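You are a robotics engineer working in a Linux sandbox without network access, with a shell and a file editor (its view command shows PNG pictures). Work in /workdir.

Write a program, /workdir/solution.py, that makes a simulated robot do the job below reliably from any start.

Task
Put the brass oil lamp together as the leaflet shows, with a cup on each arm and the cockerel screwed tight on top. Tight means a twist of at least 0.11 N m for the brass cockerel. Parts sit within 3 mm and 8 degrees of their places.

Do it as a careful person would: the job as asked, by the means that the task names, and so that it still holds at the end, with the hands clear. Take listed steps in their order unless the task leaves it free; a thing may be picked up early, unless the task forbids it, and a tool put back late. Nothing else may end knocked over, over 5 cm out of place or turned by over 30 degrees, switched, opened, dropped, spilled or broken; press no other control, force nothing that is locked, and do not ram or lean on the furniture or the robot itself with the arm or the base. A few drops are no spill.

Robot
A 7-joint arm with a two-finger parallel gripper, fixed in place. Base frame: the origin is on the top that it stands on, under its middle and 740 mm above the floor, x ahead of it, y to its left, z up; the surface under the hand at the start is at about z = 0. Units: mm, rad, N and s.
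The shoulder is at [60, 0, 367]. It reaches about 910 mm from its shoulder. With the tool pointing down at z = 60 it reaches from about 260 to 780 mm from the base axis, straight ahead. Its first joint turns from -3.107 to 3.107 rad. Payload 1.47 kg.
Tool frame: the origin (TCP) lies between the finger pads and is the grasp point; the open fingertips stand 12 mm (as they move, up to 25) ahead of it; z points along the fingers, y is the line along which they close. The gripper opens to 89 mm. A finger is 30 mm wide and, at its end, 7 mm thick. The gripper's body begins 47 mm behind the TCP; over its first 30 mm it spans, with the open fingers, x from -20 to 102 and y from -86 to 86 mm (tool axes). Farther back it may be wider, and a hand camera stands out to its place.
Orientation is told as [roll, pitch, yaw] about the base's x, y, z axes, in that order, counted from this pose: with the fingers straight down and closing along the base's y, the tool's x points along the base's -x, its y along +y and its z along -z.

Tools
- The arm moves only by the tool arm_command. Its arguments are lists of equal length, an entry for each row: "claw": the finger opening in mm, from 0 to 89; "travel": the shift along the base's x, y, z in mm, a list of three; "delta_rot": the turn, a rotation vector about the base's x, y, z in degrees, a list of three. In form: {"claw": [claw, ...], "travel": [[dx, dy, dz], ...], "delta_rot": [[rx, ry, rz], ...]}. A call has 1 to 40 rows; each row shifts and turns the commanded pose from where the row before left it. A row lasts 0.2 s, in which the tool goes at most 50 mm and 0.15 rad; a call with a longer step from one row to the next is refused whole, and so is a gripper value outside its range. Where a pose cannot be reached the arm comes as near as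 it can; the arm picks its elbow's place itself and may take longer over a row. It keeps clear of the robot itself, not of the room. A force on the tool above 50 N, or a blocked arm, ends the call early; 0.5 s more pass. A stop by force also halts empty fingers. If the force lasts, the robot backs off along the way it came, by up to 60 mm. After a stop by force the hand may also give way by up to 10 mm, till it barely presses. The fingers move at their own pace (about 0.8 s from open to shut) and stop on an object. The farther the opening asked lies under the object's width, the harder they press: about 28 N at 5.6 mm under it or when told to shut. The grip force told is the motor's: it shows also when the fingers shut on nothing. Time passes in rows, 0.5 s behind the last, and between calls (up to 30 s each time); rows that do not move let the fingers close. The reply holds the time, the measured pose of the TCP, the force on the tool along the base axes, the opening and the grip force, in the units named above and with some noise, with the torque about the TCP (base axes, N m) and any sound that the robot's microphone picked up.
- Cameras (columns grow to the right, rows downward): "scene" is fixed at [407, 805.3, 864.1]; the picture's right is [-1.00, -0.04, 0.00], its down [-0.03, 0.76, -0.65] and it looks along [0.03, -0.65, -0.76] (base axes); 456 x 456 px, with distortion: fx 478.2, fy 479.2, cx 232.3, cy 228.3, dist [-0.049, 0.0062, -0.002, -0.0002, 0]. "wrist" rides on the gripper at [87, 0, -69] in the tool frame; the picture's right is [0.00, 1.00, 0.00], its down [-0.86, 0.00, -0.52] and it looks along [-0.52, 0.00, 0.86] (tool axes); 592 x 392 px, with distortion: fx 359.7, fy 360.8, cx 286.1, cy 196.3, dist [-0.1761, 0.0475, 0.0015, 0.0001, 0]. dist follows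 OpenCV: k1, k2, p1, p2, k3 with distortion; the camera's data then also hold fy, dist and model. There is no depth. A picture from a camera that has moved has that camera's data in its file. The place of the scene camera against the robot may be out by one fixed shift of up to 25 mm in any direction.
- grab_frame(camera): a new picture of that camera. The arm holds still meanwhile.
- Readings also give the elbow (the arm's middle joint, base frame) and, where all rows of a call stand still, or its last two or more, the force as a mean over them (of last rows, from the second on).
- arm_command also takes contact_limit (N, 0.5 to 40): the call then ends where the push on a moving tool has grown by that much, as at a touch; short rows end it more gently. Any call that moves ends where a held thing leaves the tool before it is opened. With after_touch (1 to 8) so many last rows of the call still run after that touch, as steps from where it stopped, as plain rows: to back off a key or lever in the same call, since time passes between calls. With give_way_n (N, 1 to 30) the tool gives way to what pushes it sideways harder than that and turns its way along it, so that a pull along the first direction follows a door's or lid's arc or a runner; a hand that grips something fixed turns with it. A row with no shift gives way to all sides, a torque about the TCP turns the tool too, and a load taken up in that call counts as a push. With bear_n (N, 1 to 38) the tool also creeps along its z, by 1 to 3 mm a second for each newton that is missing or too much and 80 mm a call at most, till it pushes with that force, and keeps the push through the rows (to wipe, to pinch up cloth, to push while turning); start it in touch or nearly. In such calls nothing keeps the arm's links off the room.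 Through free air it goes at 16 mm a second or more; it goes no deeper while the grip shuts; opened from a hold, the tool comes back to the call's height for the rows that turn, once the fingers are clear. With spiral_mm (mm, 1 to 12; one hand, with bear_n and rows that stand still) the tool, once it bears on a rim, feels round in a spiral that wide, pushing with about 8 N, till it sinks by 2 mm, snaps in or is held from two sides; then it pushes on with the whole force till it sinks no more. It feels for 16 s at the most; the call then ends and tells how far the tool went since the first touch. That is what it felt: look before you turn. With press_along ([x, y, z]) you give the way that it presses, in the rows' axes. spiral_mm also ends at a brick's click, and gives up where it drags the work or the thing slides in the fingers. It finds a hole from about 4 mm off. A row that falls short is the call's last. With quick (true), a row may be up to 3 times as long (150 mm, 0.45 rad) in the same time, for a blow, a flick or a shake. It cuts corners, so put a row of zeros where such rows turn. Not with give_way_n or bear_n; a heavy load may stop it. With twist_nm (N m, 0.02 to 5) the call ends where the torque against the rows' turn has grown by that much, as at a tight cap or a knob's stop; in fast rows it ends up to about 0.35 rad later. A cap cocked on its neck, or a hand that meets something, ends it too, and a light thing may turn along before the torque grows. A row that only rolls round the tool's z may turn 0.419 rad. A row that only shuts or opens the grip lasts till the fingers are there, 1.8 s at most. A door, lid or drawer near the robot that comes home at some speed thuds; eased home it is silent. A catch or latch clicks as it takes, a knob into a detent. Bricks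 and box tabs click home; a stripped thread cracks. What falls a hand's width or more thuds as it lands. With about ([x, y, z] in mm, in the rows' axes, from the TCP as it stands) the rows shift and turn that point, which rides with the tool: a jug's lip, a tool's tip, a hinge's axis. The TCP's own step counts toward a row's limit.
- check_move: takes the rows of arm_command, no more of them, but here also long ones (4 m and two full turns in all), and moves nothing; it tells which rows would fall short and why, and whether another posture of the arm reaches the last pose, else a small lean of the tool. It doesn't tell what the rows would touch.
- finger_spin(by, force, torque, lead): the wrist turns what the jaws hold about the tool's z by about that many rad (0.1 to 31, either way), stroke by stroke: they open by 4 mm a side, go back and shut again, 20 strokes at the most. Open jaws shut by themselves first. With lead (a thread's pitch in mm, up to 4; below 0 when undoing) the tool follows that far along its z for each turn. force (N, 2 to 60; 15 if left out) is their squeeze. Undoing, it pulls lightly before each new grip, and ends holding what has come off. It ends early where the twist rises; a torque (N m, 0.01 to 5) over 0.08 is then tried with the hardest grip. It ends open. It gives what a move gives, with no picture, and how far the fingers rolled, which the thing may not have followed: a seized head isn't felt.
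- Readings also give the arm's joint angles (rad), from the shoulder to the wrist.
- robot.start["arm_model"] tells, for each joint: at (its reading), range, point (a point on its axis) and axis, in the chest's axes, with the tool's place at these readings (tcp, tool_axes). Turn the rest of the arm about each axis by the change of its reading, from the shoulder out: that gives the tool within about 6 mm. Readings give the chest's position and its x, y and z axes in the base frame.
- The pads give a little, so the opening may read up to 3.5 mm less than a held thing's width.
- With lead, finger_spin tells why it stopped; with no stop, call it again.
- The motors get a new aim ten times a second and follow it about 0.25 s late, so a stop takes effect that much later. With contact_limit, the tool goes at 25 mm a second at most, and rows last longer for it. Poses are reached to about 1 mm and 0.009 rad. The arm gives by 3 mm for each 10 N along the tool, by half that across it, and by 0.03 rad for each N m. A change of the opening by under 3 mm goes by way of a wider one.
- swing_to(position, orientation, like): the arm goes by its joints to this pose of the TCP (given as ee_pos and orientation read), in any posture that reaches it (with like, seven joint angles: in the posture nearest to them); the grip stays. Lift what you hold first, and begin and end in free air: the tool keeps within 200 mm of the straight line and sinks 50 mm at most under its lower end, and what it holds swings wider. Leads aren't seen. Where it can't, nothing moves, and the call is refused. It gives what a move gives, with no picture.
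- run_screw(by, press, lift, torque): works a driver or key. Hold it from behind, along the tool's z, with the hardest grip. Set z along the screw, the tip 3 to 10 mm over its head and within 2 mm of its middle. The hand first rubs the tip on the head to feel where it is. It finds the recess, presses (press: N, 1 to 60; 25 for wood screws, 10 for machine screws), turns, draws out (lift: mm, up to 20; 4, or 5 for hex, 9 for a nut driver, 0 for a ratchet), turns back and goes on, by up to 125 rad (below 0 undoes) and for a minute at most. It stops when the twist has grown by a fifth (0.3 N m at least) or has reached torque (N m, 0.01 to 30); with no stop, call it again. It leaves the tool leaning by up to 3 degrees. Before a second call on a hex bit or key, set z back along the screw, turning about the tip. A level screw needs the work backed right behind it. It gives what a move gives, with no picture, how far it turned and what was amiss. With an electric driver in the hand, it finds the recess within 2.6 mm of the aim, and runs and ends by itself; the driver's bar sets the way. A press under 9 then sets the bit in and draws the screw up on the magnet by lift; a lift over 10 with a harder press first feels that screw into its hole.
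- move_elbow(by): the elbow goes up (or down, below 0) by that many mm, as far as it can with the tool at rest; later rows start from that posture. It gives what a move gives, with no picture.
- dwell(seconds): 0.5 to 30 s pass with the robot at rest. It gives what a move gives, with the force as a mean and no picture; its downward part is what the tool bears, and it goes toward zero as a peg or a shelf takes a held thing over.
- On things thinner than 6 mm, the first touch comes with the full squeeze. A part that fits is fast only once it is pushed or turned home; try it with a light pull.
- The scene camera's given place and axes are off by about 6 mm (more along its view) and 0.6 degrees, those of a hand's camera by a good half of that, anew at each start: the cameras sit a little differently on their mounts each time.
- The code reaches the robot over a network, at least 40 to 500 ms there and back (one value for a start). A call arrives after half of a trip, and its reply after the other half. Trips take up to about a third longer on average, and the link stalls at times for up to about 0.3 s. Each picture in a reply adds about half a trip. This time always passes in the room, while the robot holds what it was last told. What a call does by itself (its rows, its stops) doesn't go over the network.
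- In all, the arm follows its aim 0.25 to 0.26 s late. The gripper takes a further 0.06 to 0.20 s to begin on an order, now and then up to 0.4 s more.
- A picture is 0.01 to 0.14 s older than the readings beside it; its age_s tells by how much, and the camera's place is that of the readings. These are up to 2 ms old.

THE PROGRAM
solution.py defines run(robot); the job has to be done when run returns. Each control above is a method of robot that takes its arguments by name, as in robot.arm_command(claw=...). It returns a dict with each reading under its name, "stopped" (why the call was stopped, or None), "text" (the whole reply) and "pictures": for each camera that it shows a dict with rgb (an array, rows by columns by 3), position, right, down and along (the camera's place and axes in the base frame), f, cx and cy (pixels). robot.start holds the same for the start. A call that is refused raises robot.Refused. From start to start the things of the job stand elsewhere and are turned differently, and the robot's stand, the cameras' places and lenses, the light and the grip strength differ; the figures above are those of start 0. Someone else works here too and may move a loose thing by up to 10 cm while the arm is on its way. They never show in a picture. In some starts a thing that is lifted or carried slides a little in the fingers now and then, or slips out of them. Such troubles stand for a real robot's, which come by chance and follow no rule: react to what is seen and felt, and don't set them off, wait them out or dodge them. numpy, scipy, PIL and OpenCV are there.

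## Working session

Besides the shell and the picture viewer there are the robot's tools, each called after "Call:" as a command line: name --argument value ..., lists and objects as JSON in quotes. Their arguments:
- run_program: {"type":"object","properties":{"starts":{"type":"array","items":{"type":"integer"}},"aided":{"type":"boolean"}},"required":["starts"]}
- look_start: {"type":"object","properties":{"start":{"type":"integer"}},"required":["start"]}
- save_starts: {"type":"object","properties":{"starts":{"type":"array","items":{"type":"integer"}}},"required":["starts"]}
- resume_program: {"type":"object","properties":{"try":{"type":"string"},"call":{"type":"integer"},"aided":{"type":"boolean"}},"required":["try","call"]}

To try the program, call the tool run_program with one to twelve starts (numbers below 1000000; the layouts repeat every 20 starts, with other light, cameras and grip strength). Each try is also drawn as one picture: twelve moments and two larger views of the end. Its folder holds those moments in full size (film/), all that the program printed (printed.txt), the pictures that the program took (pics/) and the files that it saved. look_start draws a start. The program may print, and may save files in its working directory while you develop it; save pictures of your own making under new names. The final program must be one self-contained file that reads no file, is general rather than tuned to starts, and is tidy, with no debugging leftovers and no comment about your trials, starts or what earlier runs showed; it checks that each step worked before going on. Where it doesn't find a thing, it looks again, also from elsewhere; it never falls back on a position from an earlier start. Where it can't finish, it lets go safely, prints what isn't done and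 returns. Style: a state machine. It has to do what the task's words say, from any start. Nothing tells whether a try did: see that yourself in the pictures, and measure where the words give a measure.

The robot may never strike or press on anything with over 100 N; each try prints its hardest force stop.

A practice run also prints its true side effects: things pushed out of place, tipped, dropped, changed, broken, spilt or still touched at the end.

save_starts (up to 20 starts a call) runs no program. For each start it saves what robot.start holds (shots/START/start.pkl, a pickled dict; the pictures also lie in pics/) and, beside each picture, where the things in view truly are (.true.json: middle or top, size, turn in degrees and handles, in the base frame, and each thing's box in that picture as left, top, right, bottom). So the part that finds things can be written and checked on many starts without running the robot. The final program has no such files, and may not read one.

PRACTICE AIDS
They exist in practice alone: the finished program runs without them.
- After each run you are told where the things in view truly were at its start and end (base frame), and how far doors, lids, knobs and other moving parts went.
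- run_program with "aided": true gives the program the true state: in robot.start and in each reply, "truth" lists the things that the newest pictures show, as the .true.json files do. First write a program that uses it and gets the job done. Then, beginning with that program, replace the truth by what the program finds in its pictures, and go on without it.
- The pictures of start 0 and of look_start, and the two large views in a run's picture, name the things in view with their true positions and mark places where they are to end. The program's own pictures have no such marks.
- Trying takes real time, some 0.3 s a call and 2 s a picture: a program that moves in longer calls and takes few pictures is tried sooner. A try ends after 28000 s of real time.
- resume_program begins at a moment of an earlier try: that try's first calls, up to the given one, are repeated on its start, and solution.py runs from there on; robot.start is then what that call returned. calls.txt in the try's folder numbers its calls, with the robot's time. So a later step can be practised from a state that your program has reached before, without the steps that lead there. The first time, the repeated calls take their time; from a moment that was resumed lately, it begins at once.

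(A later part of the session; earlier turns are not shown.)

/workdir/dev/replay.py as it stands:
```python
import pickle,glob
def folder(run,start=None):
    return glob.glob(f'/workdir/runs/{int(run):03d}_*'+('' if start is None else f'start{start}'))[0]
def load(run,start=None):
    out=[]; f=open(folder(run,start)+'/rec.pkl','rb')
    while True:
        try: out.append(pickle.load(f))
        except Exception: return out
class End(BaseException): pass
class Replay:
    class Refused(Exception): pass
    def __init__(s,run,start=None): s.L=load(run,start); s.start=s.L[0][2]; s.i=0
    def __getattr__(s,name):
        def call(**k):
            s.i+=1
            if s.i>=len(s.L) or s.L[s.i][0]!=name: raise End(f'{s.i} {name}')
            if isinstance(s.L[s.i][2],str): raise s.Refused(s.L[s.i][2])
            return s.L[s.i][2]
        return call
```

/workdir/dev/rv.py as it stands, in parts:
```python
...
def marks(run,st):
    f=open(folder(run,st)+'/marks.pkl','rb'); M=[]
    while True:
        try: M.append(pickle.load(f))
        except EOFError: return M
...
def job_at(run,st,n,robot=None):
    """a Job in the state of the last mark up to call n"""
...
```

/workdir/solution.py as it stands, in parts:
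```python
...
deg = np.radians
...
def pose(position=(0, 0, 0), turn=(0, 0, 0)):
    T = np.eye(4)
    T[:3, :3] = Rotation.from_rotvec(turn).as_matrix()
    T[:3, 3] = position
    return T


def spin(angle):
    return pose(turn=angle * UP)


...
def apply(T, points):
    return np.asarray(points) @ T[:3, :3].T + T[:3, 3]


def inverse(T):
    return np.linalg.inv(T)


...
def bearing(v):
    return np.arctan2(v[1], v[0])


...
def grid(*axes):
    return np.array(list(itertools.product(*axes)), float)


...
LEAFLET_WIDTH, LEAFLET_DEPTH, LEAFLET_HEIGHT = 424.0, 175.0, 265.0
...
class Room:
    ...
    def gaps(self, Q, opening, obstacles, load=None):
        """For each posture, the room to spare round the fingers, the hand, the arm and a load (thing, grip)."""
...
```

```bash
cd /workdir/dev; cp final_028.py ../solution.py; export OMP_NUM_THREADS=1 OPENBLAS_NUM_THREADS=1; cat > leafgap.py <<'E'
# nearest approach of the arm to the true leaflet in a recorded try
from rv import *
import sys
sol.dbg=lambda *a:None
def check(r,s,x,y,yaw,limit=6):
    L=load(r,s); ms=marks(r,s); j=job_at(r,s,40)
    Lt=pose((x,y,0))@spin(deg(yaw))@pose((0,-LEAFLET_DEPTH/2,0)); d=inverse(Lt)@j.room.leaflet
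    print('estimate off',d[:2,3],np.degrees(bearing(d[:2,0])).round(1))
    a,up=grid(np.linspace(-1,1,43)*LEAFLET_WIDTH/2,np.linspace(0,1,30)).T
    ob=cKDTree(apply(Lt,np.c_[a,up*LEAFLET_DEPTH,up*LEAFLET_HEIGHT])); j.room.fence=None; j.room.floor=-99; prev=None
    for i,(n,k,res) in enumerate(L):
        if isinstance(res,dict) and 'ee_pos' in res:
            q=np.array(res['joint angles'])
            if prev is not None:
                g=min(j.room.gaps(np.linspace(prev,q,12),res['width'],ob))
                if g<limit: print(i,n,[m['state'] for m in ms if m['n']<i][-1],res['ee_pos'],round(g),res['clock'])
            prev=q
if __name__=='__main__': check(*map(int,sys.argv[1:]))
E
python leafgap.py 32 6 565 -173 -126 | head -12; tac ../runs/032_start6/log.txt | sed '/PRACTICE/q' | tac | awk '!/guess/ || ++n<9' | cut -c1-110 | head -26;  tac ../runs/032_start15/log.txt | sed '/PRACTICE/q' | tac | grep "guess branch" | cut -c1-110 | head -8;  tac ../runs/032_start12/log.txt | sed '/PRACTICE/q' | tac | grep -v "guess c" | cut -c1-110 | head -14
```

```text
estimate off [-6.15 -8.05] -2.0
[227] PRACTICE DROP [378.2 -37.7 115.9]
[227] DROPPED branch 497.5
[228] SEARCH branch 498.6
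[236]   guess bead [360.28 131.88   0.57] 2.0 0.86 [0.84] [189.]
[236]   guess bead [360.13 132.94   0.17] 0.0 0.83 [0.84] [189.]
[236]   guess branch [393.55 -10.24  25.64] 41.0 0.67 [0.59] [813.]
[236]   guess branch [393.54 -10.24  25.61] 41.0 0.67 [0.59] [812.]
[236]   guess branch [395.33  -9.74  32.9 ] 42.0 0.55 [0.48] [822.]
[236]   guess branch [395.13  -9.79  32.44] 42.0 0.55 [0.49] [818.]
[236]   guess branch [394.26  -9.46  31.96] 38.0 0.55 [0.29] [837.]
[236]   guess branch [394.05  -9.3   32.18] 38.0 0.55 [0.28] [840.]
[255] CHOOSE branch 613.9
[255] MEASURE branch 613.9
[261] [0.53] [393.93 -10.45  25.9 ] 40.9 0.4465782954850326
[268] [0.56] [393.66 -10.47  25.85] 40.7 0.5521321594774413
[268] PICK branch 659.6
[271]   sees branch [0.31] [496.] [-0.76 -1.5   3.43] 0.4
[271] SEARCH branch 670.3
[296] CHOOSE branch 780.7
[296] MEASURE branch 780.7
[302] [0.53] [393.92 -10.61  25.48] 40.8 -0.40610185154072553
[309] [0.56] [393.46 -10.46  25.82] 40.9 0.4242124037007038
[309] PICK branch 825.1
[312]   sees branch [0.32] [498.] [-0.7  -1.5   3.26] 0.3
[312] SEARCH branch 835.1
[337] CHOOSE branch 941.1
[169]   guess branch [  53.05 -353.56   -0.03] 0.0 0.54 [0.22] [313.]
[169]   guess branch [  52.28 -399.98   -0.02] 0.0 0.52 [0.13] [218.]
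[169]   guess branch [  34.05 -413.11    0.03] 0.0 0.52 [0.22] [144.]
[169]   guess branch [  32.65 -291.51    0.  ] 0.0 0.5 [0.12] [326.]
[182]   guess branch [423.71  -3.82  36.14] 46.0 0.6 [0.17] [383.]
[182]   guess branch [429.82  -2.06  40.3 ] 48.0 0.5 [0.21] [369.]
[182]   guess branch [498.91 -54.26  -0.01] 0.0 0.46 [0.11] [432.]
[182]   guess branch [497.58 -56.73  12.23] 24.0 0.48 [0.15] [577.]
[257] PRACTICE DROP [448.  139.4 109.1]
[257] DROPPED bead 487.4
[258] SEARCH bead 488.2
[267]   guess bead [459.02 128.61  37.45] 168.0 0.78 [0.57] [159.]
[267]   guess bead [454.22 123.78  -0.41] 9.0 0.78 [0.61] [164.]
[267]   guess bead [456.15 123.74  -0.25] 0.0 0.74 [0.61] [152.]
[267]   guess bead [474.34 112.02  13.95] 80.0 0.68 [0.41] [123.]
[267] CHOOSE bead 503.0
[267] MEASURE bead 503.0
[273] [0.19] [456.46 122.72  -0.09] 0.0 -0.09664330784877251
[273] SEARCH bead 541.7
[281]   guess bead [454.7  128.69   8.8 ] 37.0 0.8 [0.38] [144.]
[281]   guess bead [450.89 117.32  35.29] 160.0 0.79 [0.65] [176.]
[281]   guess bead [459.3  126.63   2.26] 21.0 0.76 [0.67] [177.]
```

```bash
cd /workdir && ls && wc -l src/*.py && cat dev/build.sh && grep -n "FALLEN_HOLDS" src/*.py
```

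```text
dev
pics
runs
shots
solution.py
src
start0
  247 src/a_shapes.py
  459 src/b_vision.py
  378 src/c_arm.py
  789 src/d_job.py
 1873 total
#!/bin/bash
# build.sh [final|extra.py]: joins src/*.py into solution.py; dev builds keep the "#dbg" lines and record every call in rec.pkl
cd /workdir; cat src/[a-z]_*.py > dev/sol.py
if [ "$1" = final ]; then grep -v '#dbg' dev/sol.py > solution.py; else cat dev/sol.py dev/recorder.py ${1:+dev/$1} > solution.py; fi
python3 -c "import ast;ast.parse(open('/workdir/solution.py').read())"
src/d_job.py:47:FALLEN_HOLDS = {
src/d_job.py:76:    return (HOLDS if thing.upright else FALLEN_HOLDS)[thing.kind]
```

```bash
cd /workdir && sed -n 1,400p src/d_job.py
```

```text
# ---------------------------------------------------------------- the job

# How far a part may be from where it is thought to be, as shifts and turns.
RESTING = np.array([10.0, 10.0, 0.2, 0.002, 0.002, 0.2])
LYING = np.array([10.0, 10.0, 1.0, 0.04, 0.04, 0.2])
PROPPED = np.array([10.0, 10.0, 5.0, 0.2, 0.2, 0.2])
ON_LAMP = np.array([1.0, 1.0, 2.0, 0.01, 0.01, 0.2])
ALL_ROUND = deg(np.arange(0, 360, 15))
SIDEWAYS = np.array([spin(angle)[:3, 0] for angle in ALL_ROUND])


class Hold:
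    """A way to hold a part: its width between the pads, the tool's tilt against its axis, and the point of the pads
    (tool x, and back from their end) that lies on that axis at a height. A grip is its pose in the tool frame.
    A hold that is not exact only serves to move the part on the table."""

    def __init__(self, width, tilt, x, height, headings=ALL_ROUND, back=0.0, slack=20.0, exact=True):
        self.width, self.opening, self.height, self.exact = width, width + slack, height, exact
        self.tilt = tilt  #dbg
        T = tool_pose((0, 0, 0), 0.0, deg(tilt))
        T[:3, 3] = height * UP - apply(T, (x, 0, fingertip(width) - back))
        self.grips = [inverse(spin(heading) @ T) for heading in headings]


def fallen_holds(kind, width, height, headings=ALL_ROUND, slack=20.0):
    """Holds across a part that lies on the table: as deep as the table allows, then some for a tight spot."""
    rest = Thing(kind, pose(turn=(*RESTS[kind][0], 0))).settle()
    room = apply(rest.T, height * UP)[2] - 4
    return [Hold(width, side * np.degrees(lean(rest.T) + t), 0, height, headings,
                 min((room - 15 * abs(np.sin(t))) / np.cos(t), 14) - less, slack - 3 * less)
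            for less in (0, 4) for t in deg([-25, -10, -40, 10, 30, 50]) for side in (-1, 1)]


# Parts are held deep between the pads, and aslant if they go far down the rod, so that the rod passes the hand.
HOLDS = {
    "pan": [Hold(26, t, 12 * np.sign(t), 7.5) for t in (40, 38, -40, 20, 0, -20)],
    "column": [Hold(28, t, t / 5, 45) for t in (40, 37, -40, 20, 0, -20, -55)],
    "branch": [Hold(27.4, t, x, height, ARM_ANGLES + turn) for t, x, height, turn in (
        (28, 15.8, 8.8, 0), (35, 16.2, 11.3, 0), (-28, -15.8, 8.8, np.pi), (35, 5.2, 17, np.pi), (-35, -5.2, 17, 0),
        (0, 12, 8, 0), (0, -12, 8, np.pi))],
    "bead": [Hold(32, t, 11 * np.tanh(t / 22), 5) for t in (15, 0, 30, -15, -30, -45)],
    "cockerel": [Hold(10, t, t / 5, 30, deg([0, 180])) for t in (0, 20, -20, 35, -40, -55)]
    + [Hold(29.6, t, 11 * np.tanh(t / 22), 5, deg([18, -18, 162, 198])) for t in (0, 25, -25, -45)]
    + [Hold(50.5, t, t / 5, 43, deg([90, -90]), exact=False) for t in (0, -25, 25, -45, 45)],
    "cup": [Hold(46, t, t / 5, 15) for t in (15, 0, 30, -15, -30, 40, -45, -55)],
}
FALLEN_HOLDS = {
    "pan": HOLDS["pan"][::-1],
    "column": fallen_holds("column", 38, 21) + HOLDS["column"],
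    "branch": HOLDS["branch"][::-1],
    "bead": fallen_holds("bead", 33, 19) + HOLDS["bead"],
    "cockerel": fallen_holds("cockerel", 29.6, 9, deg([90, -90]), slack=36)
    + [Hold(10, t, 0, 40, deg([0, 180]), back=12) for t in (-55, -70, 55, 70, -90, 90, -115, 115)] + HOLDS["cockerel"],
    "cup": HOLDS["cup"][2:] + fallen_holds("cup", 46, 27) + [Hold(23.7, t, 10, 10) for t in (-145, -160)],
}
NUT_HOLD = Hold(29.6, 0, 0, 5.5, deg([0, 180]), slack=36)
HANDY = 430.0
HOVER = 24.0
SHOVE = 60.0
FORK = 16.0
SCREWED = 190.0
TIGHT = 0.11
LAST_ROLL = 1.3
PATIENCE = 14

State = Enum("State", "SURVEY SEARCH CALIBRATE CHOOSE MEASURE PICK CARRY LOWER RELEASE VERIFY SCREW INSPECT "
                      "DROPPED SHOVE RECOVER PUT_DOWN GIVE_UP FINISH")


def depth_of(kind):
    """How far a part goes down its rod or peg."""
    return PEG_TOP - PEG_FOOT if kind == "cup" else ROD_TOP - SEAT[kind]


def holds_for(thing):
    return (HOLDS if thing.upright else FALLEN_HOLDS)[thing.kind]


def leeway(thing):
    return ON_LAMP if thing.where == "lamp" else RESTING if thing.upright else LYING


class Job:
    """The state machine: each state is the method of its name, and returns the next state."""

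    def __init__(self, robot):
        self.arm, self.eye = Arm(robot), Eye()
        self.room = self.arm.room
        self.things = self.room.things
        self.foot = self.part = self.hold = self.seat = self.likeness = None
        self.centre, self.lost_at = work_centre(robot.start), None
        self.views, self.homes, self.dead_ends = [], [], []
        self.fumbles = Counter()
        self.early = self.tight = self.doubt = False
        self.setbacks = 0

    def run(self, state=State.SURVEY):
        while state is not State.FINISH:
            checkpoint(self, state)  #dbg
            dbg(state.name, self.part.kind if self.part else "", self.arm.reading["clock"])  #dbg
            try:
                state = getattr(self, state.name.lower())()
            except Slipped:
                print(f"The {self.part.kind} slipped from the fingers.")
                dbg("SLIPPED", self.arm.T[:3, 3], self.arm.reading["text"].splitlines()[-1][:60])  #dbg
                self.part.T, self.arm.load = self.arm.T @ self.likeness.grip, None
                state = State.RELEASE if state is State.LOWER else State.DROPPED
            except Trouble as trouble:
                print(f"{state.name}: {trouble}")
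                dbg("TROUBLE", trouble)  #dbg
                self.setbacks += 1
                state = State.RECOVER if self.setbacks <= PATIENCE else State.GIVE_UP

    # ------------------------------------------------------------ what is known

    def seated(self):
        return [t for t in self.things if t.where == "lamp"]

    def loose(self):
        return [t for t in self.things if t.where == "table" and t is not self.foot]

    def located(self):
        """The things whose places are known, which those on a lost foot are not."""
        return [t for t in self.things if t.where != "lamp" or self.foot in self.things]

    def besides(self, thing):
        return [t for t in self.things if t is not thing]

    def missing(self):
        return list((Counter(PARTS) - Counter(t.kind for t in self.things)).elements())

    def named(self, kind):
        return next(t for t in self.things if t.kind == kind)

    def lamp(self, without=None):
        """The foot with all that is on it, as one thing."""
        on_foot = [apply(inverse(self.foot.T) @ t.T, p) for t in self.seated() if t is not without for p in t.pieces]
        return Thing("foot", self.foot.T, pieces=SHAPES["foot"] + on_foot)

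    def add(self, thing):
        if thing.kind == "foot":
            for part in self.seated():
                part.T = thing.T @ inverse(self.foot.T) @ part.T
            self.foot, self.doubt = thing, self.eye.calibrated
        self.things.append(thing)

    def lose(self, thing):
        """Forgets a thing that is not where it was, and the loose things near it, which it may have pushed."""
        print(f"Looking for the {thing.kind}.")
        self.lost_at = thing.position * [1, 1, 0]
        near = [t for t in self.loose() if norm(t.position - self.lost_at) < 120 + thing.radius]
        self.things[:] = [t for t in self.besides(thing) if t not in near]
        self.setbacks += 1
        return State.SEARCH

    # ------------------------------------------------------------ looking

    def look(self):
        return self.eye.correct(self.arm.picture())

    def look_round(self, target, distance, tilts, count=2):
        """Pictures of a point from sides that lie across each other."""
        used, views = [], []

        def repeats(heading):
            return sum(3 * np.cos(heading - u) ** 2 + 0.5 * np.cos(heading - u) for u in used) / max(len(used), 1)

        for _ in range(count):
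            self.arm.aim_at(target, distance, ALL_ROUND, deg(tilts), repeats)
            used.append(heading_of(self.arm.T))
            views.append(self.look())
        return views

    def unknown(self, views):
        """For each view, the pixels in which no new part is to be looked for."""
        sheet = leaflet_sheet(self.room.leaflet, 5)
        return [self.eye.blocked(view, self.located()) | view.fingers(14) | view.mask([sheet]) for view in views]

    def models(self, place):
        """The missing parts as they may stand at a place and, once things have been handled, lie or lean there."""
        crowded = any(norm((place - t.position)[:2]) < t.radius + 60 for t in self.located())
        models = []
        for kind in dict.fromkeys(self.missing()):
            models.append(self.lamp() if kind == "foot" and self.foot else Thing(kind, pose()))
            for where, turns, may_be in (("table", RESTS, self.setbacks), ("propped", PROPS, self.hold and crowded)):
                models += [Thing(kind, pose(turn=(x, y, 0)), where).settle() for x, y in turns.get(kind, []) if may_be]
        return models

    def is_propped(self, thing):
        """Whether a thing so placed would touch both the table and something else."""
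        gap = self.room.obstacles().query(apply(thing.T, SKINS[thing.kind]))[0].min()
        return abs(thing.corners[:, 2].min()) < 4 and gap < 6

    def identify(self, views):
        """Adds those missing parts whose outlines the views show, the best fitting first.
        Until a guess has been fitted, it ranks as high as a full outline would make it."""
        def score(match, thing, share=1.0):
            return match + 0.4 * min(share, 0.8) + 0.02 * thing.upright

        queue = [(score(*guess), False, *guess) for guess in guess_parts(views, self.unknown(views), self.models)]
        while queue:
            queue.sort(key=lambda entry: entry[0])
            (_, fitted, match, thing), known = queue.pop(), self.located()
            if thing.kind not in self.missing() or any(
                    norm((thing.middle - t.middle)[:2]) < 0.5 * (thing.radius + t.radius) for t in known):
                continue
            if fitted:
                self.add(Thing(thing.kind, thing.T).settle())
                continue
            flat = thing.where == "table"
            share, length = copy(self.eye).fit([thing], views, RESTING if flat else PROPPED, known,
                                               calibrate=not self.eye.calibrated)
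            dbg("  guess", thing.kind, thing.position, np.degrees(lean(thing.T)).round(), round(match, 2), share, length)  #dbg
            if length[0] > 110 and (share[0] > 0.5 if flat else share[0] > 0.65 and self.is_propped(thing)):
                queue.append((score(match, thing, share[0]), True, match, thing))
        if self.things and not self.eye.calibrated:
            self.eye.fit(self.things, self.views, RESTING, calibrate=True)
        self.room.furnish(find_clutter(views, self.unknown(views), self.centre))

    def refit(self, thing, reach):
        """A thing as the newest views show it, tried at other turns too if it fits poorly, and how well it fits."""
        best = (0.0, thing)
        for angle in sorted(thing.spins, key=lambda a: abs(wrap(a))):
            trial = thing.spun(angle)
            share, _ = self.eye.fit([trial], self.views, leeway(thing), self.besides(thing), reach)
            best = max(best, (share[0], trial), key=lambda b: b[0])
            if best[0] > 0.7:
                break
        return best[1], best[0]

    def sits(self, part):
        """Whether a part is seen in its place on the lamp, if need be at a second look."""
        for again in (False, True):
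            if again:
                self.views = self.look_round(part.middle, 230, (35, 45, 20, 5), 3)
            seen, share = self.refit(part, reach=4)
            dbg(part.kind, np.array([share]), seen.position - self.foot.position, np.degrees(turn_between(part.T, seen.T)))  #dbg
            if share > 0.4 and norm(seen.position - part.position) < 4 and lean(seen.T) < deg(8):
                if part.kind == "branch":
                    part.T = seen.T
                elif part.kind == "cockerel":
                    part.T = raised(pose(self.foot.position), seen.position[2]) @ spin(bearing(seen.T[:2, 0]))
                    self.tight &= part.position[2] < SCREWED + 3
                return True
        return False

    def follow_load(self):
        """Takes a picture and measures in it how far the part has slid in the fingers."""
        view, grip = self.look(), self.likeness.grip
        slide = self.likeness.slide(view)
        d = inverse(grip) @ slide @ grip  #dbg
        dbg("in hand", self.arm.opening, d[:3, 3], np.degrees(turn_between(np.eye(4), d)).round(1), round(self.likeness.score, 2))  #dbg
        self.arm.load = self.part, slide @ grip
        self.part.T = view.tool @ slide @ grip
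        return view

    # ------------------------------------------------------------ planning

    def seats(self, kind):
        """The free places on the lamp for a part of this kind."""
        if kind != "cup":
            return [self.foot.position + SEAT[kind] * UP]
        return [p for p in apply(self.named("branch").T, PEGS) if all(norm(t.position - p) > 25 for t in self.seated())]

    def room_for(self, part, places):
        """How much room a part would have round it at places on the table."""
        points = self.room.obstacles([part]).data
        return cKDTree(points[points[:, 2] < 200, :2]).query(places[:, :2])[0] - max(part.radius, part.height / 2)

    def spots(self, part):
        """Free places on the table, between those where the parts stood; the handiest first."""
        places = np.array([(a + b) / 2 for a, b in itertools.combinations_with_replacement(self.homes, 2)])
        room = self.room_for(part, places)
        awkward = self.unhandy(places) - 2 * np.minimum(room, 110)
        return [places[k] for k in np.argsort(awkward) if room[k] > 12]

    def unhandy(self, places):
        """How far places are from the distance at which the arm works best."""
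        return np.abs(norm((places - self.arm.chain.shoulder)[..., :2]) - HANDY)

    def placings(self, part, hold, grip, goals, depth, costs=0.0):
        """Yields (the part's pose, tool pose over it, posture) for the ways to lower a part so held to a goal."""
        paths = [(raised(end, depth + HOVER), end) for end in goals @ inverse(grip)]
        for _, k, q in self.arm.postures(paths, np.zeros(len(paths)) + costs, hold.opening, [part], (part, grip)):
            yield goals[k], paths[k][0], q

    def onto_lamp(self, part, hold, grip):
        """The ways to seat a part. The branch is so turned that none of its pegs is too near or too far for a cup."""
        goals = [pose(seat) @ spin(a) for seat in self.seats(part.kind) for a in ALL_ROUND]
        worst = np.array([max(*self.unhandy(apply(T, PEGS)), 100) for T in goals])
        costs = (worst - worst.min()) / 3.5 if part.kind == "branch" else 0.0
        return self.placings(part, hold, grip, goals, depth_of(part.kind), costs)

    def onto_table(self, part, hold, grip):
        """The ways to stand a part on the table, as upright as may be, and after them those to lay it down."""
        spots = self.spots(part)[:12]
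        for angle in deg([0, 7, -7, 14, -14] + ([80, -80, 105, -105, 40, -40] if part.kind in RESTS else [24, -24])):
            rest = part.at(pose(turn=angle * grip[1, :3])).settle()
            tips = apply(rest.T @ inverse(grip), box_corners(finger_boxes(hold.width)))[..., 2].min()
            rest.T = raised(rest.T, np.clip(4 - tips, 0, 12))
            for few in (spots[:4], spots[4:]):
                goals = [pose(spot - rest.middle * [1, 1, 0]) @ rest.spun(a).T for spot in few for a in ALL_ROUND]
                yield from itertools.islice(self.placings(part, hold, grip, goals, 15), 4)

    def takings(self, part, hold, lifting=True):
        """Yields (cost, tool pose at the part, tool pose over it, posture) for the ways to get a hold:
        from straight above, from higher up, or along the fingers."""
        lift = part.corners[:, 2].max() + 35 - apply(part.T, hold.height * UP)[2]
        tips = box_corners(finger_boxes(hold.opening))
        ends = [end for end in part.T @ inverse(hold.grips)
                if abs(end[2, 1]) < 0.4 and end[2, 2] < -0.5 and apply(end, tips)[..., 2].min() > 2]
        paths = [(pose(lift * way) @ end, end) for end in ends for way in (UP, 2.2 * UP, end[:3, 2] / end[2, 2])]
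        costs = [extra + 3 * abs(end[2, 1]) for end in ends for extra in (0, 0.5, 1)]
        for cost, k, q in self.arm.postures(paths, costs, hold.opening, [part]):
            over, end = paths[k]
            tried = any(norm((over - T)[:3, 3]) < 8 and norm(turn_between(over, T)) < 0.1 for T in self.dead_ends)
            if not tried and (not lifting or self.room.can_lift(part, (over - end)[:3, 3])):
                yield cost, end, over, q

    def can_take(self, part, among=None):
        """Whether there is a way to take a part, as things stand or among other things."""
        known, self.things[:] = list(self.things), among or self.things
        found = any(next(self.takings(part, hold), None) for hold in holds_for(part))
        self.things[:] = known
        return found

    def in_the_way_of(self, part):
        """If a part cannot be taken, a loose part that can, and without which it could."""
        if self.can_take(part):
            return None
        near = [t for t in self.loose() if 0 < norm(t.middle - part.middle) < 200]
        return next((t for t in near if self.can_take(part, self.besides(t)) and self.can_take(t)), None)

    def cut_off_by(self, part):
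        """A loose part that can be taken now, but no longer with this one on the lamp, however it sits there."""
        then = self.besides(part) + [Thing(part.kind, pose(seat) @ spin(a), "lamp") for seat in self.seats(part.kind)
                                     for a in SPINS.get(part.kind, [0])[::3]]
        return next((t for t in self.loose() if t in then and not self.can_take(t, then) and self.can_take(t)), None)

    def pickings(self, part):
        """Yields ((hold, tool pose at the part, whether that hold serves for the lamp), tool pose over it, posture).
        Easy ways come first, and last those that only serve to bring the part to a handier spot."""
        holds = holds_for(part)
        first = self.fumbles[part.kind] % len(holds)
        later = []
        for hold in holds[first:] + holds[:first]:
            ways = list(itertools.islice(self.takings(part, hold), 2))
            serves = bool(ways and hold.exact and not self.early
                          and next(self.onto_lamp(part, hold, hold.grips[0]), None))
            for cost, end, over, q in ways:
                if serves and cost < 1.8:
                    yield (hold, end, True), over, q
                else:
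                    later.append((cost + 4 * (not serves), ((hold, end, serves), over, q)))
        yield from (option for _, option in sorted(later, key=lambda o: o[0]))

    def shovings(self, part):
        """Yields ((openings to arrive and to shove with, tool pose at the part, shift), tool pose over it, posture)
        for the ways to bring a part along the table to more room: drawn in a hold, or pushed with the fingertips."""
        others, tips = self.room.obstacles([part]), box_corners(finger_boxes(FORK))
        goals = part.middle + SHOVE * SIDEWAYS
        gains = self.room_for(part, goals).clip(max=60) - self.room_for(part, part.middle[None]).clip(max=30)
        awkward = (SHOVE - gains) / 20 + norm(goals - self.centre) / 200
        ways = [(SIDEWAYS[k], awkward[k]) for k in np.argsort(awkward) if gains[k] > 8]

        def drawn():
            for hold in holds_for(part):
                takings = itertools.islice(self.takings(part, hold, lifting=False), 3)
                for (way, _), (_, end, over, q) in itertools.product(ways[:4], takings):
                    yield ((hold.opening, 0), end, SHOVE * way), over, q

        def pushed():
            paths, costs, shifts = [], [], []
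            for way, cost in ways:
                behind = part.middle + (((part.corners - part.middle) @ way).min() - 22) * way
                for turn, tilt, aside in grid(ALL_ROUND[::6], deg([0, 25, -25, -50]), (0, 8, -8)):
                    T = tool_pose(behind + aside * np.cross(UP, way), bearing(way) + turn, tilt)
                    T = T @ pose(-fingertip(FORK) * UP)
                    paths.append([raised(T, z - apply(T, tips)[..., 2].min()) for z in (85, 5)])
                    costs.append(cost + abs(tilt) + abs(aside) / 20)
                    shifts.append(SHOVE * way)
            for _, k, q in self.arm.postures(paths, costs, FORK):
                yield ((FORK, FORK), paths[k][1], shifts[k]), paths[k][0], q

        for (openings, end, shift), over, q in itertools.chain(drawn(), pushed()):
            down = (end - over)[:3, 3]
            if self.arm.room_along(q, [down, shift, -down], openings[0], others) > -1:
                yield (openings, end, shift), over, q

    # ------------------------------------------------------------ handling

    def rise(self, height):
        """Takes the hand out from under anything, then straight up until all of it is above a height, and opens it."""
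        arm, obstacles = self.arm, self.room.obstacles()
        lift = height - apply(arm.T, box_corners(np.vstack([finger_boxes(89), body_boxes(89)])))[..., 2].min()
        if lift > 0:
            aside = max([0 * UP, *50 * SIDEWAYS[::3]], key=lambda step: min(
                arm.room_along(arm.q, [step, lift * UP], arm.opening, obstacles), 8) - 2 * step.any())
            if aside.any():
                arm.line(pose(aside) @ arm.T, pace=12)
```

```bash
cd /workdir && sed -n 400,789p src/d_job.py
```

```text
                arm.line(pose(aside) @ arm.T, pace=12)
            arm.line(raised(arm.T, lift), pace=30)
        if arm.claw < 89:
            arm.grip(89)

    def close_on(self, hold):
        """Shuts the fingers and tells whether they have found the width of a hold."""
        self.arm.grip(0)
        dbg("width", self.arm.opening, self.arm.reading["grip_force"], self.arm.reading["ft_force"], self.arm.reading["ft_torque"])  #dbg
        return -4.5 < self.arm.opening - hold.width < 2.5

    def let_go(self, where):
        self.part.T, self.part.where, self.arm.load = self.seat, where, None
        self.arm.grip(self.hold.opening)

    def height(self):
        """How far the held part is above its seat."""
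        return (self.arm.T @ self.arm.load[1])[2, 3] - self.seat[2, 3]

    def over_seat(self, height):
        """The tool's pose with the held part so high above its seat."""
        return raised(self.seat, height) @ inverse(self.arm.load[1])

    def sink(self):
        """Lowers the held part on its rod or peg, and tells whether it came to rest where it should."""
        arm, depth = self.arm, depth_of(self.part.kind)
        nudges = [{}, {"spiral_mm": 4}, {}]
        for _ in range(16):
            before = self.height()
            if before > max(depth - 4, 4):
                aim, pace, limit = depth - 7, 2, 4
            elif before > 8:
                aim, pace, limit = max(before - 40, 5), 5, 7
            else:
                aim, pace, limit = -5, 1.5, 5
            stopped = arm.line(self.over_seat(aim), pace, rest=1, contact_limit=limit)
            dbg(" ", stopped and stopped[:18], arm.T[:3, 3] - self.over_seat(0)[:3, 3], arm.reading["ft_force"])  #dbg
            if not stopped and aim < -3:
                return False
            if stopped and self.height() < 2:
                return True
            if before - self.height() < 1:
                self.follow_load()
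                if self.height() < 2:
                    return True
                if not nudges:
                    return False
                arm.call("arm_command", **arm.rows(rest=7), bear_n=6, press_along=[0, 0, -1], **nudges.pop(0))
                dbg("  nudge", arm.T[:3, 3] - self.over_seat(0)[:3, 3], arm.reading["ft_force"], arm.reading["text"].splitlines()[-1])  #dbg
                place = (arm.T @ arm.load[1])[:2, 3]
                if norm(place - self.seat[:2, 3]) > 11:
                    return False
                if self.height() < before - 2:
                    self.seat[:2, 3] = place
                if self.height() < 2:
                    return True
        return False

    def twist(self, angle, pace, rest=0, **options):
        """Turns the tool clockwise, at pace rad a row. Returns how far it went and why it stopped early."""
        arm, before = self.arm, heading_of(self.arm.T)
        rows = arm.rows(turn=-angle * UP, count=int(angle / pace) + 1, rest=rest)
        stopped = arm.call("arm_command", **rows, **options)
        dbg(" ", stopped and stopped[:40], arm.T[:3, 3] - self.seat[:3, 3], arm.reading["ft_force"], arm.reading["ft_torque"], arm.q[6], arm.opening)  #dbg
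        if "crack" in arm.reading["text"]:
            print("The thread cracked.")
        return angle / 2 + wrap(before - heading_of(arm.T) - angle / 2), stopped or ""

    def tighten(self):
        """Turns the seated cockerel on in small steps, until its twist is well above the one asked for or the fingers
        begin to slip round the nut. The twist is the mean of three steps. Returns how far the tool went."""
        arm, opening = self.arm, self.arm.opening
        turn, readings, twist = 0.0, [], 0.0
        while len(readings) < 9 and twist < 2 * TIGHT and arm.opening < opening + 0.5:
            turn += self.twist(deg(4), 0.04)[0]
            readings.append(arm.reading["ft_torque"][2])
            twist = max(twist, sum(readings[-3:]) / 3)
        self.tight = twist > 1.5 * TIGHT
        dbg("twist", round(twist, 2), readings)  #dbg
        return turn

    def stroke(self, roll):
        """Screws on from a roll of the wrist, pressing lightly, until the cockerel is seated or the wrist can go
        no farther. Returns the roll that was reached."""
        for _ in range(3):
            turn, stopped = self.twist(LAST_ROLL - roll, 0.12, rest=1, bear_n=5, twist_nm=TIGHT)
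            roll += turn + (self.tighten() if "torque" in stopped else 0)
            if stopped or roll > LAST_ROLL - 0.3:
                break
        return roll

    # ------------------------------------------------------------ states: finding the parts

    def survey(self):
        """Looks all round from high above the work, for the leaflet and the parts."""
        arm = self.arm
        self.rise(400)
        self.views = []
        for turn in deg(np.arange(30, 360, 60)):
            T = tool_pose(self.centre + 430 * UP, bearing(self.centre - arm.chain.shoulder) + turn, deg(-5))
            with suppress(NoWay):
                arm.travel((None, T, q) for _, _, q in arm.postures([(T, T)], [0], arm.opening))
                self.views.append(self.look())
        if not self.views:
            raise NoWay("no clear way to look at the table")
        if self.room.leaflet is None:
            self.room.leaflet = find_leaflet(self.views, self.centre)
        dbg("leaflet", self.room.leaflet[:2, 3], len(self.views))  #dbg
        self.identify(self.views)
        return State.CHOOSE

    def search(self):
        """Looks for what is missing: where it was lost, then along the table. Failing that, all is surveyed anew."""
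        places = [] if self.lost_at is None else [self.lost_at]
        places += [self.centre + x * self.room.leaflet[:3, 0] for x in (280, -280, 0, 520, -520)]
        self.lost_at = None
        for place in places:
            self.room.floor = 265.0 if "foot" in self.missing() else 80.0
            self.rise(self.room.floor + 25)
            with suppress(NoWay):
                views = self.look_round(place, 300 + 0.6 * self.room.floor, (-10, 5, -25, 20), 3)
                self.views += views
                self.identify(views)
            if not self.missing():
                return State.CHOOSE
        print(f"Not found: {', '.join(self.missing())}.")
        self.things[:] = [t for t in self.things if t not in self.loose()]
        self.setbacks += PATIENCE / 2
        return State.SURVEY if self.setbacks <= PATIENCE else State.GIVE_UP

    def calibrate(self):
        """Measures the foot from four sides, and with it the camera's error on its mount."""
        used = []
        for height, distance, tilts in ((60, 290, (20, 10, 0)), (110, 270, (35, 25, 10)), (50, 270, (-5, 5, 15)),
                                        (120, 260, (30, 20, 10))):
            self.arm.aim_at(self.foot.position + height * UP, distance, ALL_ROUND, deg(tilts),
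                            lambda h: sum(2.5 * max(0, 1 - abs(wrap(h - u)) / 1.7) for u in used))
            used.append(heading_of(self.arm.T))
            self.views.append(self.look())
        for reach in (5, 2):
            self.eye.fit(self.things, self.views, RESTING, reach=reach, calibrate=True)
            self.eye.calibrated = True
            for thing in self.things:
                thing.settle()
        dbg(self.eye.error * [1, 1, 1, 57, 57, 57], "; ".join(f"{t.kind} {t.position[:2]}" for t in self.things))  #dbg
        if self.eye.misses(self.foot, self.views[-1], self.loose()):
            self.eye, self.views, self.things[:] = Eye(), [], []
            return self.lose(self.foot)
        self.homes = [t.position.copy() for t in self.things]
        return State.CHOOSE

    # ------------------------------------------------------------ states: one part after the other

    def choose(self):
        """Takes the leaflet's next step, but first moves any part that is in its way or that it would cut off."""
        if self.setbacks > PATIENCE:
            return State.GIVE_UP
        if self.missing():
            return State.SEARCH
        self.room.floor = 0.0
        if not self.eye.calibrated:
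            return State.CALIBRATE
        if self.doubt:
            return State.VERIFY
        if self.named("cockerel").where == "lamp" and not self.tight:
            self.part = self.named("cockerel")
            return State.SCREW
        waiting = sorted(self.loose(), key=lambda t: (PARTS.index(t.kind), -abs(norm(t.position) - 480)))
        if not waiting:
            return State.INSPECT
        self.part = self.in_the_way_of(waiting[0]) or self.cut_off_by(waiting[0]) or waiting[0]
        self.early = self.part is not waiting[0]
        return State.MEASURE

    def measure(self):
        """Measures the next part from close by and, if it shows poorly, once more from lower down."""
        part = self.part
        for tilts, count in (((5, -10, 20, -25, 35), 3 - part.upright), ((30, 20, -25), 3)):
            self.views = self.look_round(part.middle, 170 + 1.5 * part.radius, tilts, count)
            seen, share = self.refit(part, reach=6)
            dbg(np.array([share]), seen.position, np.degrees(lean(seen.T)).round(1), seen.corners[:, 2].min())  #dbg
            as_thought = abs(lean(seen.T) - lean(part.T)) < deg(12)
            if share > (0.55 if as_thought else 0.8) and abs(seen.corners[:, 2].min()) < 4:
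                part.T = seen.settle().T
                return State.PICK if self.can_take(part) else State.SHOVE
            if share < 0.35:
                break
        return self.lose(part)

    def pick(self):
        """Takes the part, after a last look from above it and another from between the fingers."""
        arm, part, others = self.arm, self.part, self.besides(self.part)
        self.hold, end, serves = arm.travel(self.pickings(part))
        over, grip = arm.T, inverse(end) @ part.T
        self.views.append(self.look())
        if self.eye.misses(part, self.views[-1], others, within=3):
            return self.lose(part)
        self.eye.fit([part], self.views, leeway(part), others, reach=2)
        dbg(part.position, (self.hold.width, self.hold.tilt), "heading", np.degrees([heading_of(end), tilt_of(end)]).round(), serves, arm.q)  #dbg
        end = part.settle().T @ inverse(grip)
        arm.grip(self.hold.opening)
        arm.line(end, pace=5, rest=1, contact_limit=5)
        dbg(arm.reading["stopped"], arm.T[:3, 3] - end[:3, 3])  #dbg
        there = not self.eye.misses(part, self.look(), others, within=5)
        arrived = norm(arm.T[:3, 3] - end[:3, 3]) < 3
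        if not (there and arrived and self.close_on(self.hold)):
            self.fumbles[part.kind] += there
            if there and not arrived:
                self.dead_ends.append(over)
            arm.grip(self.hold.opening)
            arm.back_off()
            return self.lose(part)
        view = self.look()
        grip = inverse(view.tool) @ part.T
        grip[1, 3] -= apply(grip, self.hold.height * UP)[1]
        part.T, part.where, arm.load = view.tool @ grip, "hand", (part, grip)
        self.likeness = Likeness(part, view)
        arm.back_off()
        self.follow_load()
        return State.CARRY if serves else State.PUT_DOWN

    def carry(self):
        """Brings the part over its seat, and checks that the lamp is still there and the part held as before."""
        kind = self.part.kind
        self.seat = self.arm.travel(self.onto_lamp(self.part, self.hold, self.arm.load[1]))
        dbg("over", self.seat[:3, 3], self.arm.opening, np.degrees(heading_of(self.arm.T)).round(), self.arm.q)  #dbg
        if self.eye.misses(self.lamp(), self.follow_load(), self.loose() + [self.part]):
            self.room.avoid(self.foot.position, 170, ROD_TOP)
            self.lose(self.foot)
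            return State.PUT_DOWN
        if not self.likeness.is_telling(self.arm.load[1]) and (self.likeness.end_on or self.fumbles[kind] < 2):
            self.arm.grip(0)
            print(f"The {kind} has slid in the fingers and is gripped anew.")
            self.fumbles[kind] += 1
            return State.PUT_DOWN
        return State.LOWER

    def lower(self):
        """Lines the part up with its rod or peg and slides it down."""
        arm, depth = self.arm, depth_of(self.part.kind)
        arm.line(self.over_seat(depth + 5), pace=5, contact_limit=5)
        arm.settle(self.over_seat(depth + 5), within=0.6)
        if not self.sink():
            raise Trouble(f"the {self.part.kind} does not go to its seat")
        return State.RELEASE

    def release(self):
        """Lets go of the part on the lamp and draws the hand straight up."""
        arm, part = self.arm, self.part
        self.seat[:3, 3] = min(self.seats(part.kind), key=lambda place: norm(place - self.seat[:3, 3]))
        self.let_go("lamp")
        arm.line(raised(arm.T, max(depth_of(part.kind), part.height) + 30), pace=10)
        arm.grip(89)
        return State.VERIFY

    def verify(self):
        """Measures the lamp anew, and checks that the last part sits on it."""
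        part, foot, self.doubt = self.part, self.foot, False
        self.views = self.look_round(foot.position + 120 * UP, 260, (30, 20, 10, -5))
        lamp = self.lamp(without=part)
        share, _ = self.eye.fit([lamp], self.views, RESTING * [1, 1, 1, 1, 1, 0.01], self.loose() + [part], reach=4)
        shift = (lamp.position - foot.position) * [1, 1, 0]
        dbg("lamp", share, lamp.position, shift)  #dbg
        if share[0] < 0.45:
            return self.lose(foot)
        for thing in [foot, *self.seated()]:
            thing.T = pose(shift * (0.5 if norm(shift) < 1.5 else 1)) @ thing.T
        for thing in self.seated():
            if (thing is part or thing.kind == "branch") and not self.sits(thing):
                return self.lose(thing)
        return State.CHOOSE

    def screw(self):
        """Takes the cockerel by its nut from straight above and turns it, half a turn a grip, until it is tight."""
        arm, bird, grip = self.arm, self.part, NUT_HOLD.grips[0]
        self.seat = raised(pose(self.foot.position), SCREWED)
        self.setbacks += 1
        paths = [(raised(end, 75), end) for end in bird.T @ inverse(NUT_HOLD.grips)]
        ways = sorted(arm.postures(paths, [0, 0], NUT_HOLD.opening, [bird]), key=lambda way: abs(way[2][6] + 0.7))
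        end = arm.travel((paths[k][1], paths[k][0], q) for _, k, q in ways)
        arm.grip(NUT_HOLD.opening)
        arm.line(end, pace=5, rest=1, contact_limit=5)
        posture = arm.q
        for _ in range(24):
            if posture[6] < LAST_ROLL - 0.2:
                arm.settle(end, within=0.5)
                if not self.close_on(NUT_HOLD):
                    raise Trouble("the fingers did not close on the cockerel's nut")
                held = inverse(arm.T) @ bird.T
                posture[6] = self.stroke(posture[6])
                turned = arm.T @ held
                height = np.clip(turned[2, 3], SCREWED, SEAT["cockerel"]) - SCREWED
                bird.T = raised(self.seat, height) @ spin(bearing(turned[:2, 0]))
                arm.grip(NUT_HOLD.opening)
            if self.tight or posture[6] < 0.2:
                break
            posture[6] -= np.pi
            end = pose(bird.position) @ spin(heading_of(arm.T) + np.pi) @ inverse(grip)
            arm.swing(end, posture)
        dbg("screwed", self.tight, bird.position - self.seat[:3, 3])  #dbg
        arm.back_off()
        arm.grip(89)
        return State.VERIFY

    def inspect(self):
        """Checks the branch, the cockerel and the cups, which hide and hold the rest, and takes the hand clear."""
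        self.views = self.look_round(self.foot.position + 130 * UP, 280, (30, 20, 10, -5), 3)
        for thing in self.seated():
            if thing.kind in ("branch", "cockerel", "cup") and not self.sits(thing):
                return self.lose(thing)
        if not self.tight:
            return State.CHOOSE
        self.rise(330)
        print("The lamp is assembled.")
        return State.FINISH

    # ------------------------------------------------------------ states: when something has gone wrong

    def dropped(self):
        """Takes the hand away from where it lost its part, unless that may have fallen onto its seat."""
        part = self.part
        if self.foot in self.things and any(norm((part.position - seat)[:2]) < 6 for seat in self.seats(part.kind)):
            self.seat = pose(part.position) @ spin(bearing(part.T[:2, 0]))
            return State.RELEASE
        state = self.lose(part)
        self.arm.back_off()
        return state

    def shove(self):
        """Gently moves a part a little way along the table, since it cannot be lifted from where it is."""
        arm, self.doubt = self.arm, True
        self.rise(290)
        arm.grip(FORK)
        (wide, narrow), end, shift = arm.travel(self.shovings(self.part))
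        dbg("shove", wide, narrow, shift, np.degrees([heading_of(end), tilt_of(end)]).round())  #dbg
        arm.grip(wide)
        if not arm.line(end, pace=5, rest=1, contact_limit=5):
            arm.grip(narrow)
            arm.line(pose(shift + UP) @ end, pace=4, contact_limit=5)
            arm.grip(wide)
            arm.haven = arm.haven + (arm.T - end)[:3, 3]
        arm.back_off()
        return self.lose(self.part)

    def recover(self):
        """Backs away as the hand came, and puts down what it holds."""
        arm, self.doubt = self.arm, self.part is not None
        if not arm.load:
            arm.grip(arm.opening + 20)
        arm.back_off()
        if arm.load:
            self.follow_load()
            return State.PUT_DOWN
        self.rise(290)
        return State.SURVEY if self.room.leaflet is None else State.CHOOSE

    def put_down(self):
        """Sets the held part on a free spot of the table."""
        arm, part = self.arm, self.part
        self.seat = arm.travel(self.onto_table(part, self.hold, arm.load[1]))
        self.follow_load()
        arm.line(self.over_seat(8), pace=5, contact_limit=5)
        arm.line(self.over_seat(-25), pace=1.5, contact_limit=4)
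        self.let_go("table")
        self.rise(part.corners[:, 2].max() + 30)
        self.setbacks += 0.5
        return State.CHOOSE if part.upright else self.lose(part)

    def give_up(self):
        """Lets go safely, takes the hand clear and says what is not done."""
        arm = self.arm
        if arm.load:
            with suppress(Trouble, Slipped):
                arm.back_off()
                self.put_down()
        with suppress(Trouble, Slipped):
            if arm.load:
                arm.line(raised(arm.T, -arm.T[2, 3]), pace=5, contact_limit=4)
        arm.load = None
        with suppress(Trouble):
            arm.grip(arm.opening + 20)
            self.rise(330)
        undone = list((Counter(PARTS[1:]) - Counter(t.kind for t in self.seated())).elements())
        print(f"Not on the lamp: {', '.join(undone) or 'nothing'}.")
        print("The cockerel is tight." if self.tight else "The cockerel is not screwed tight.")
        return State.FINISH


def run(robot):
    Job(robot).run()
```

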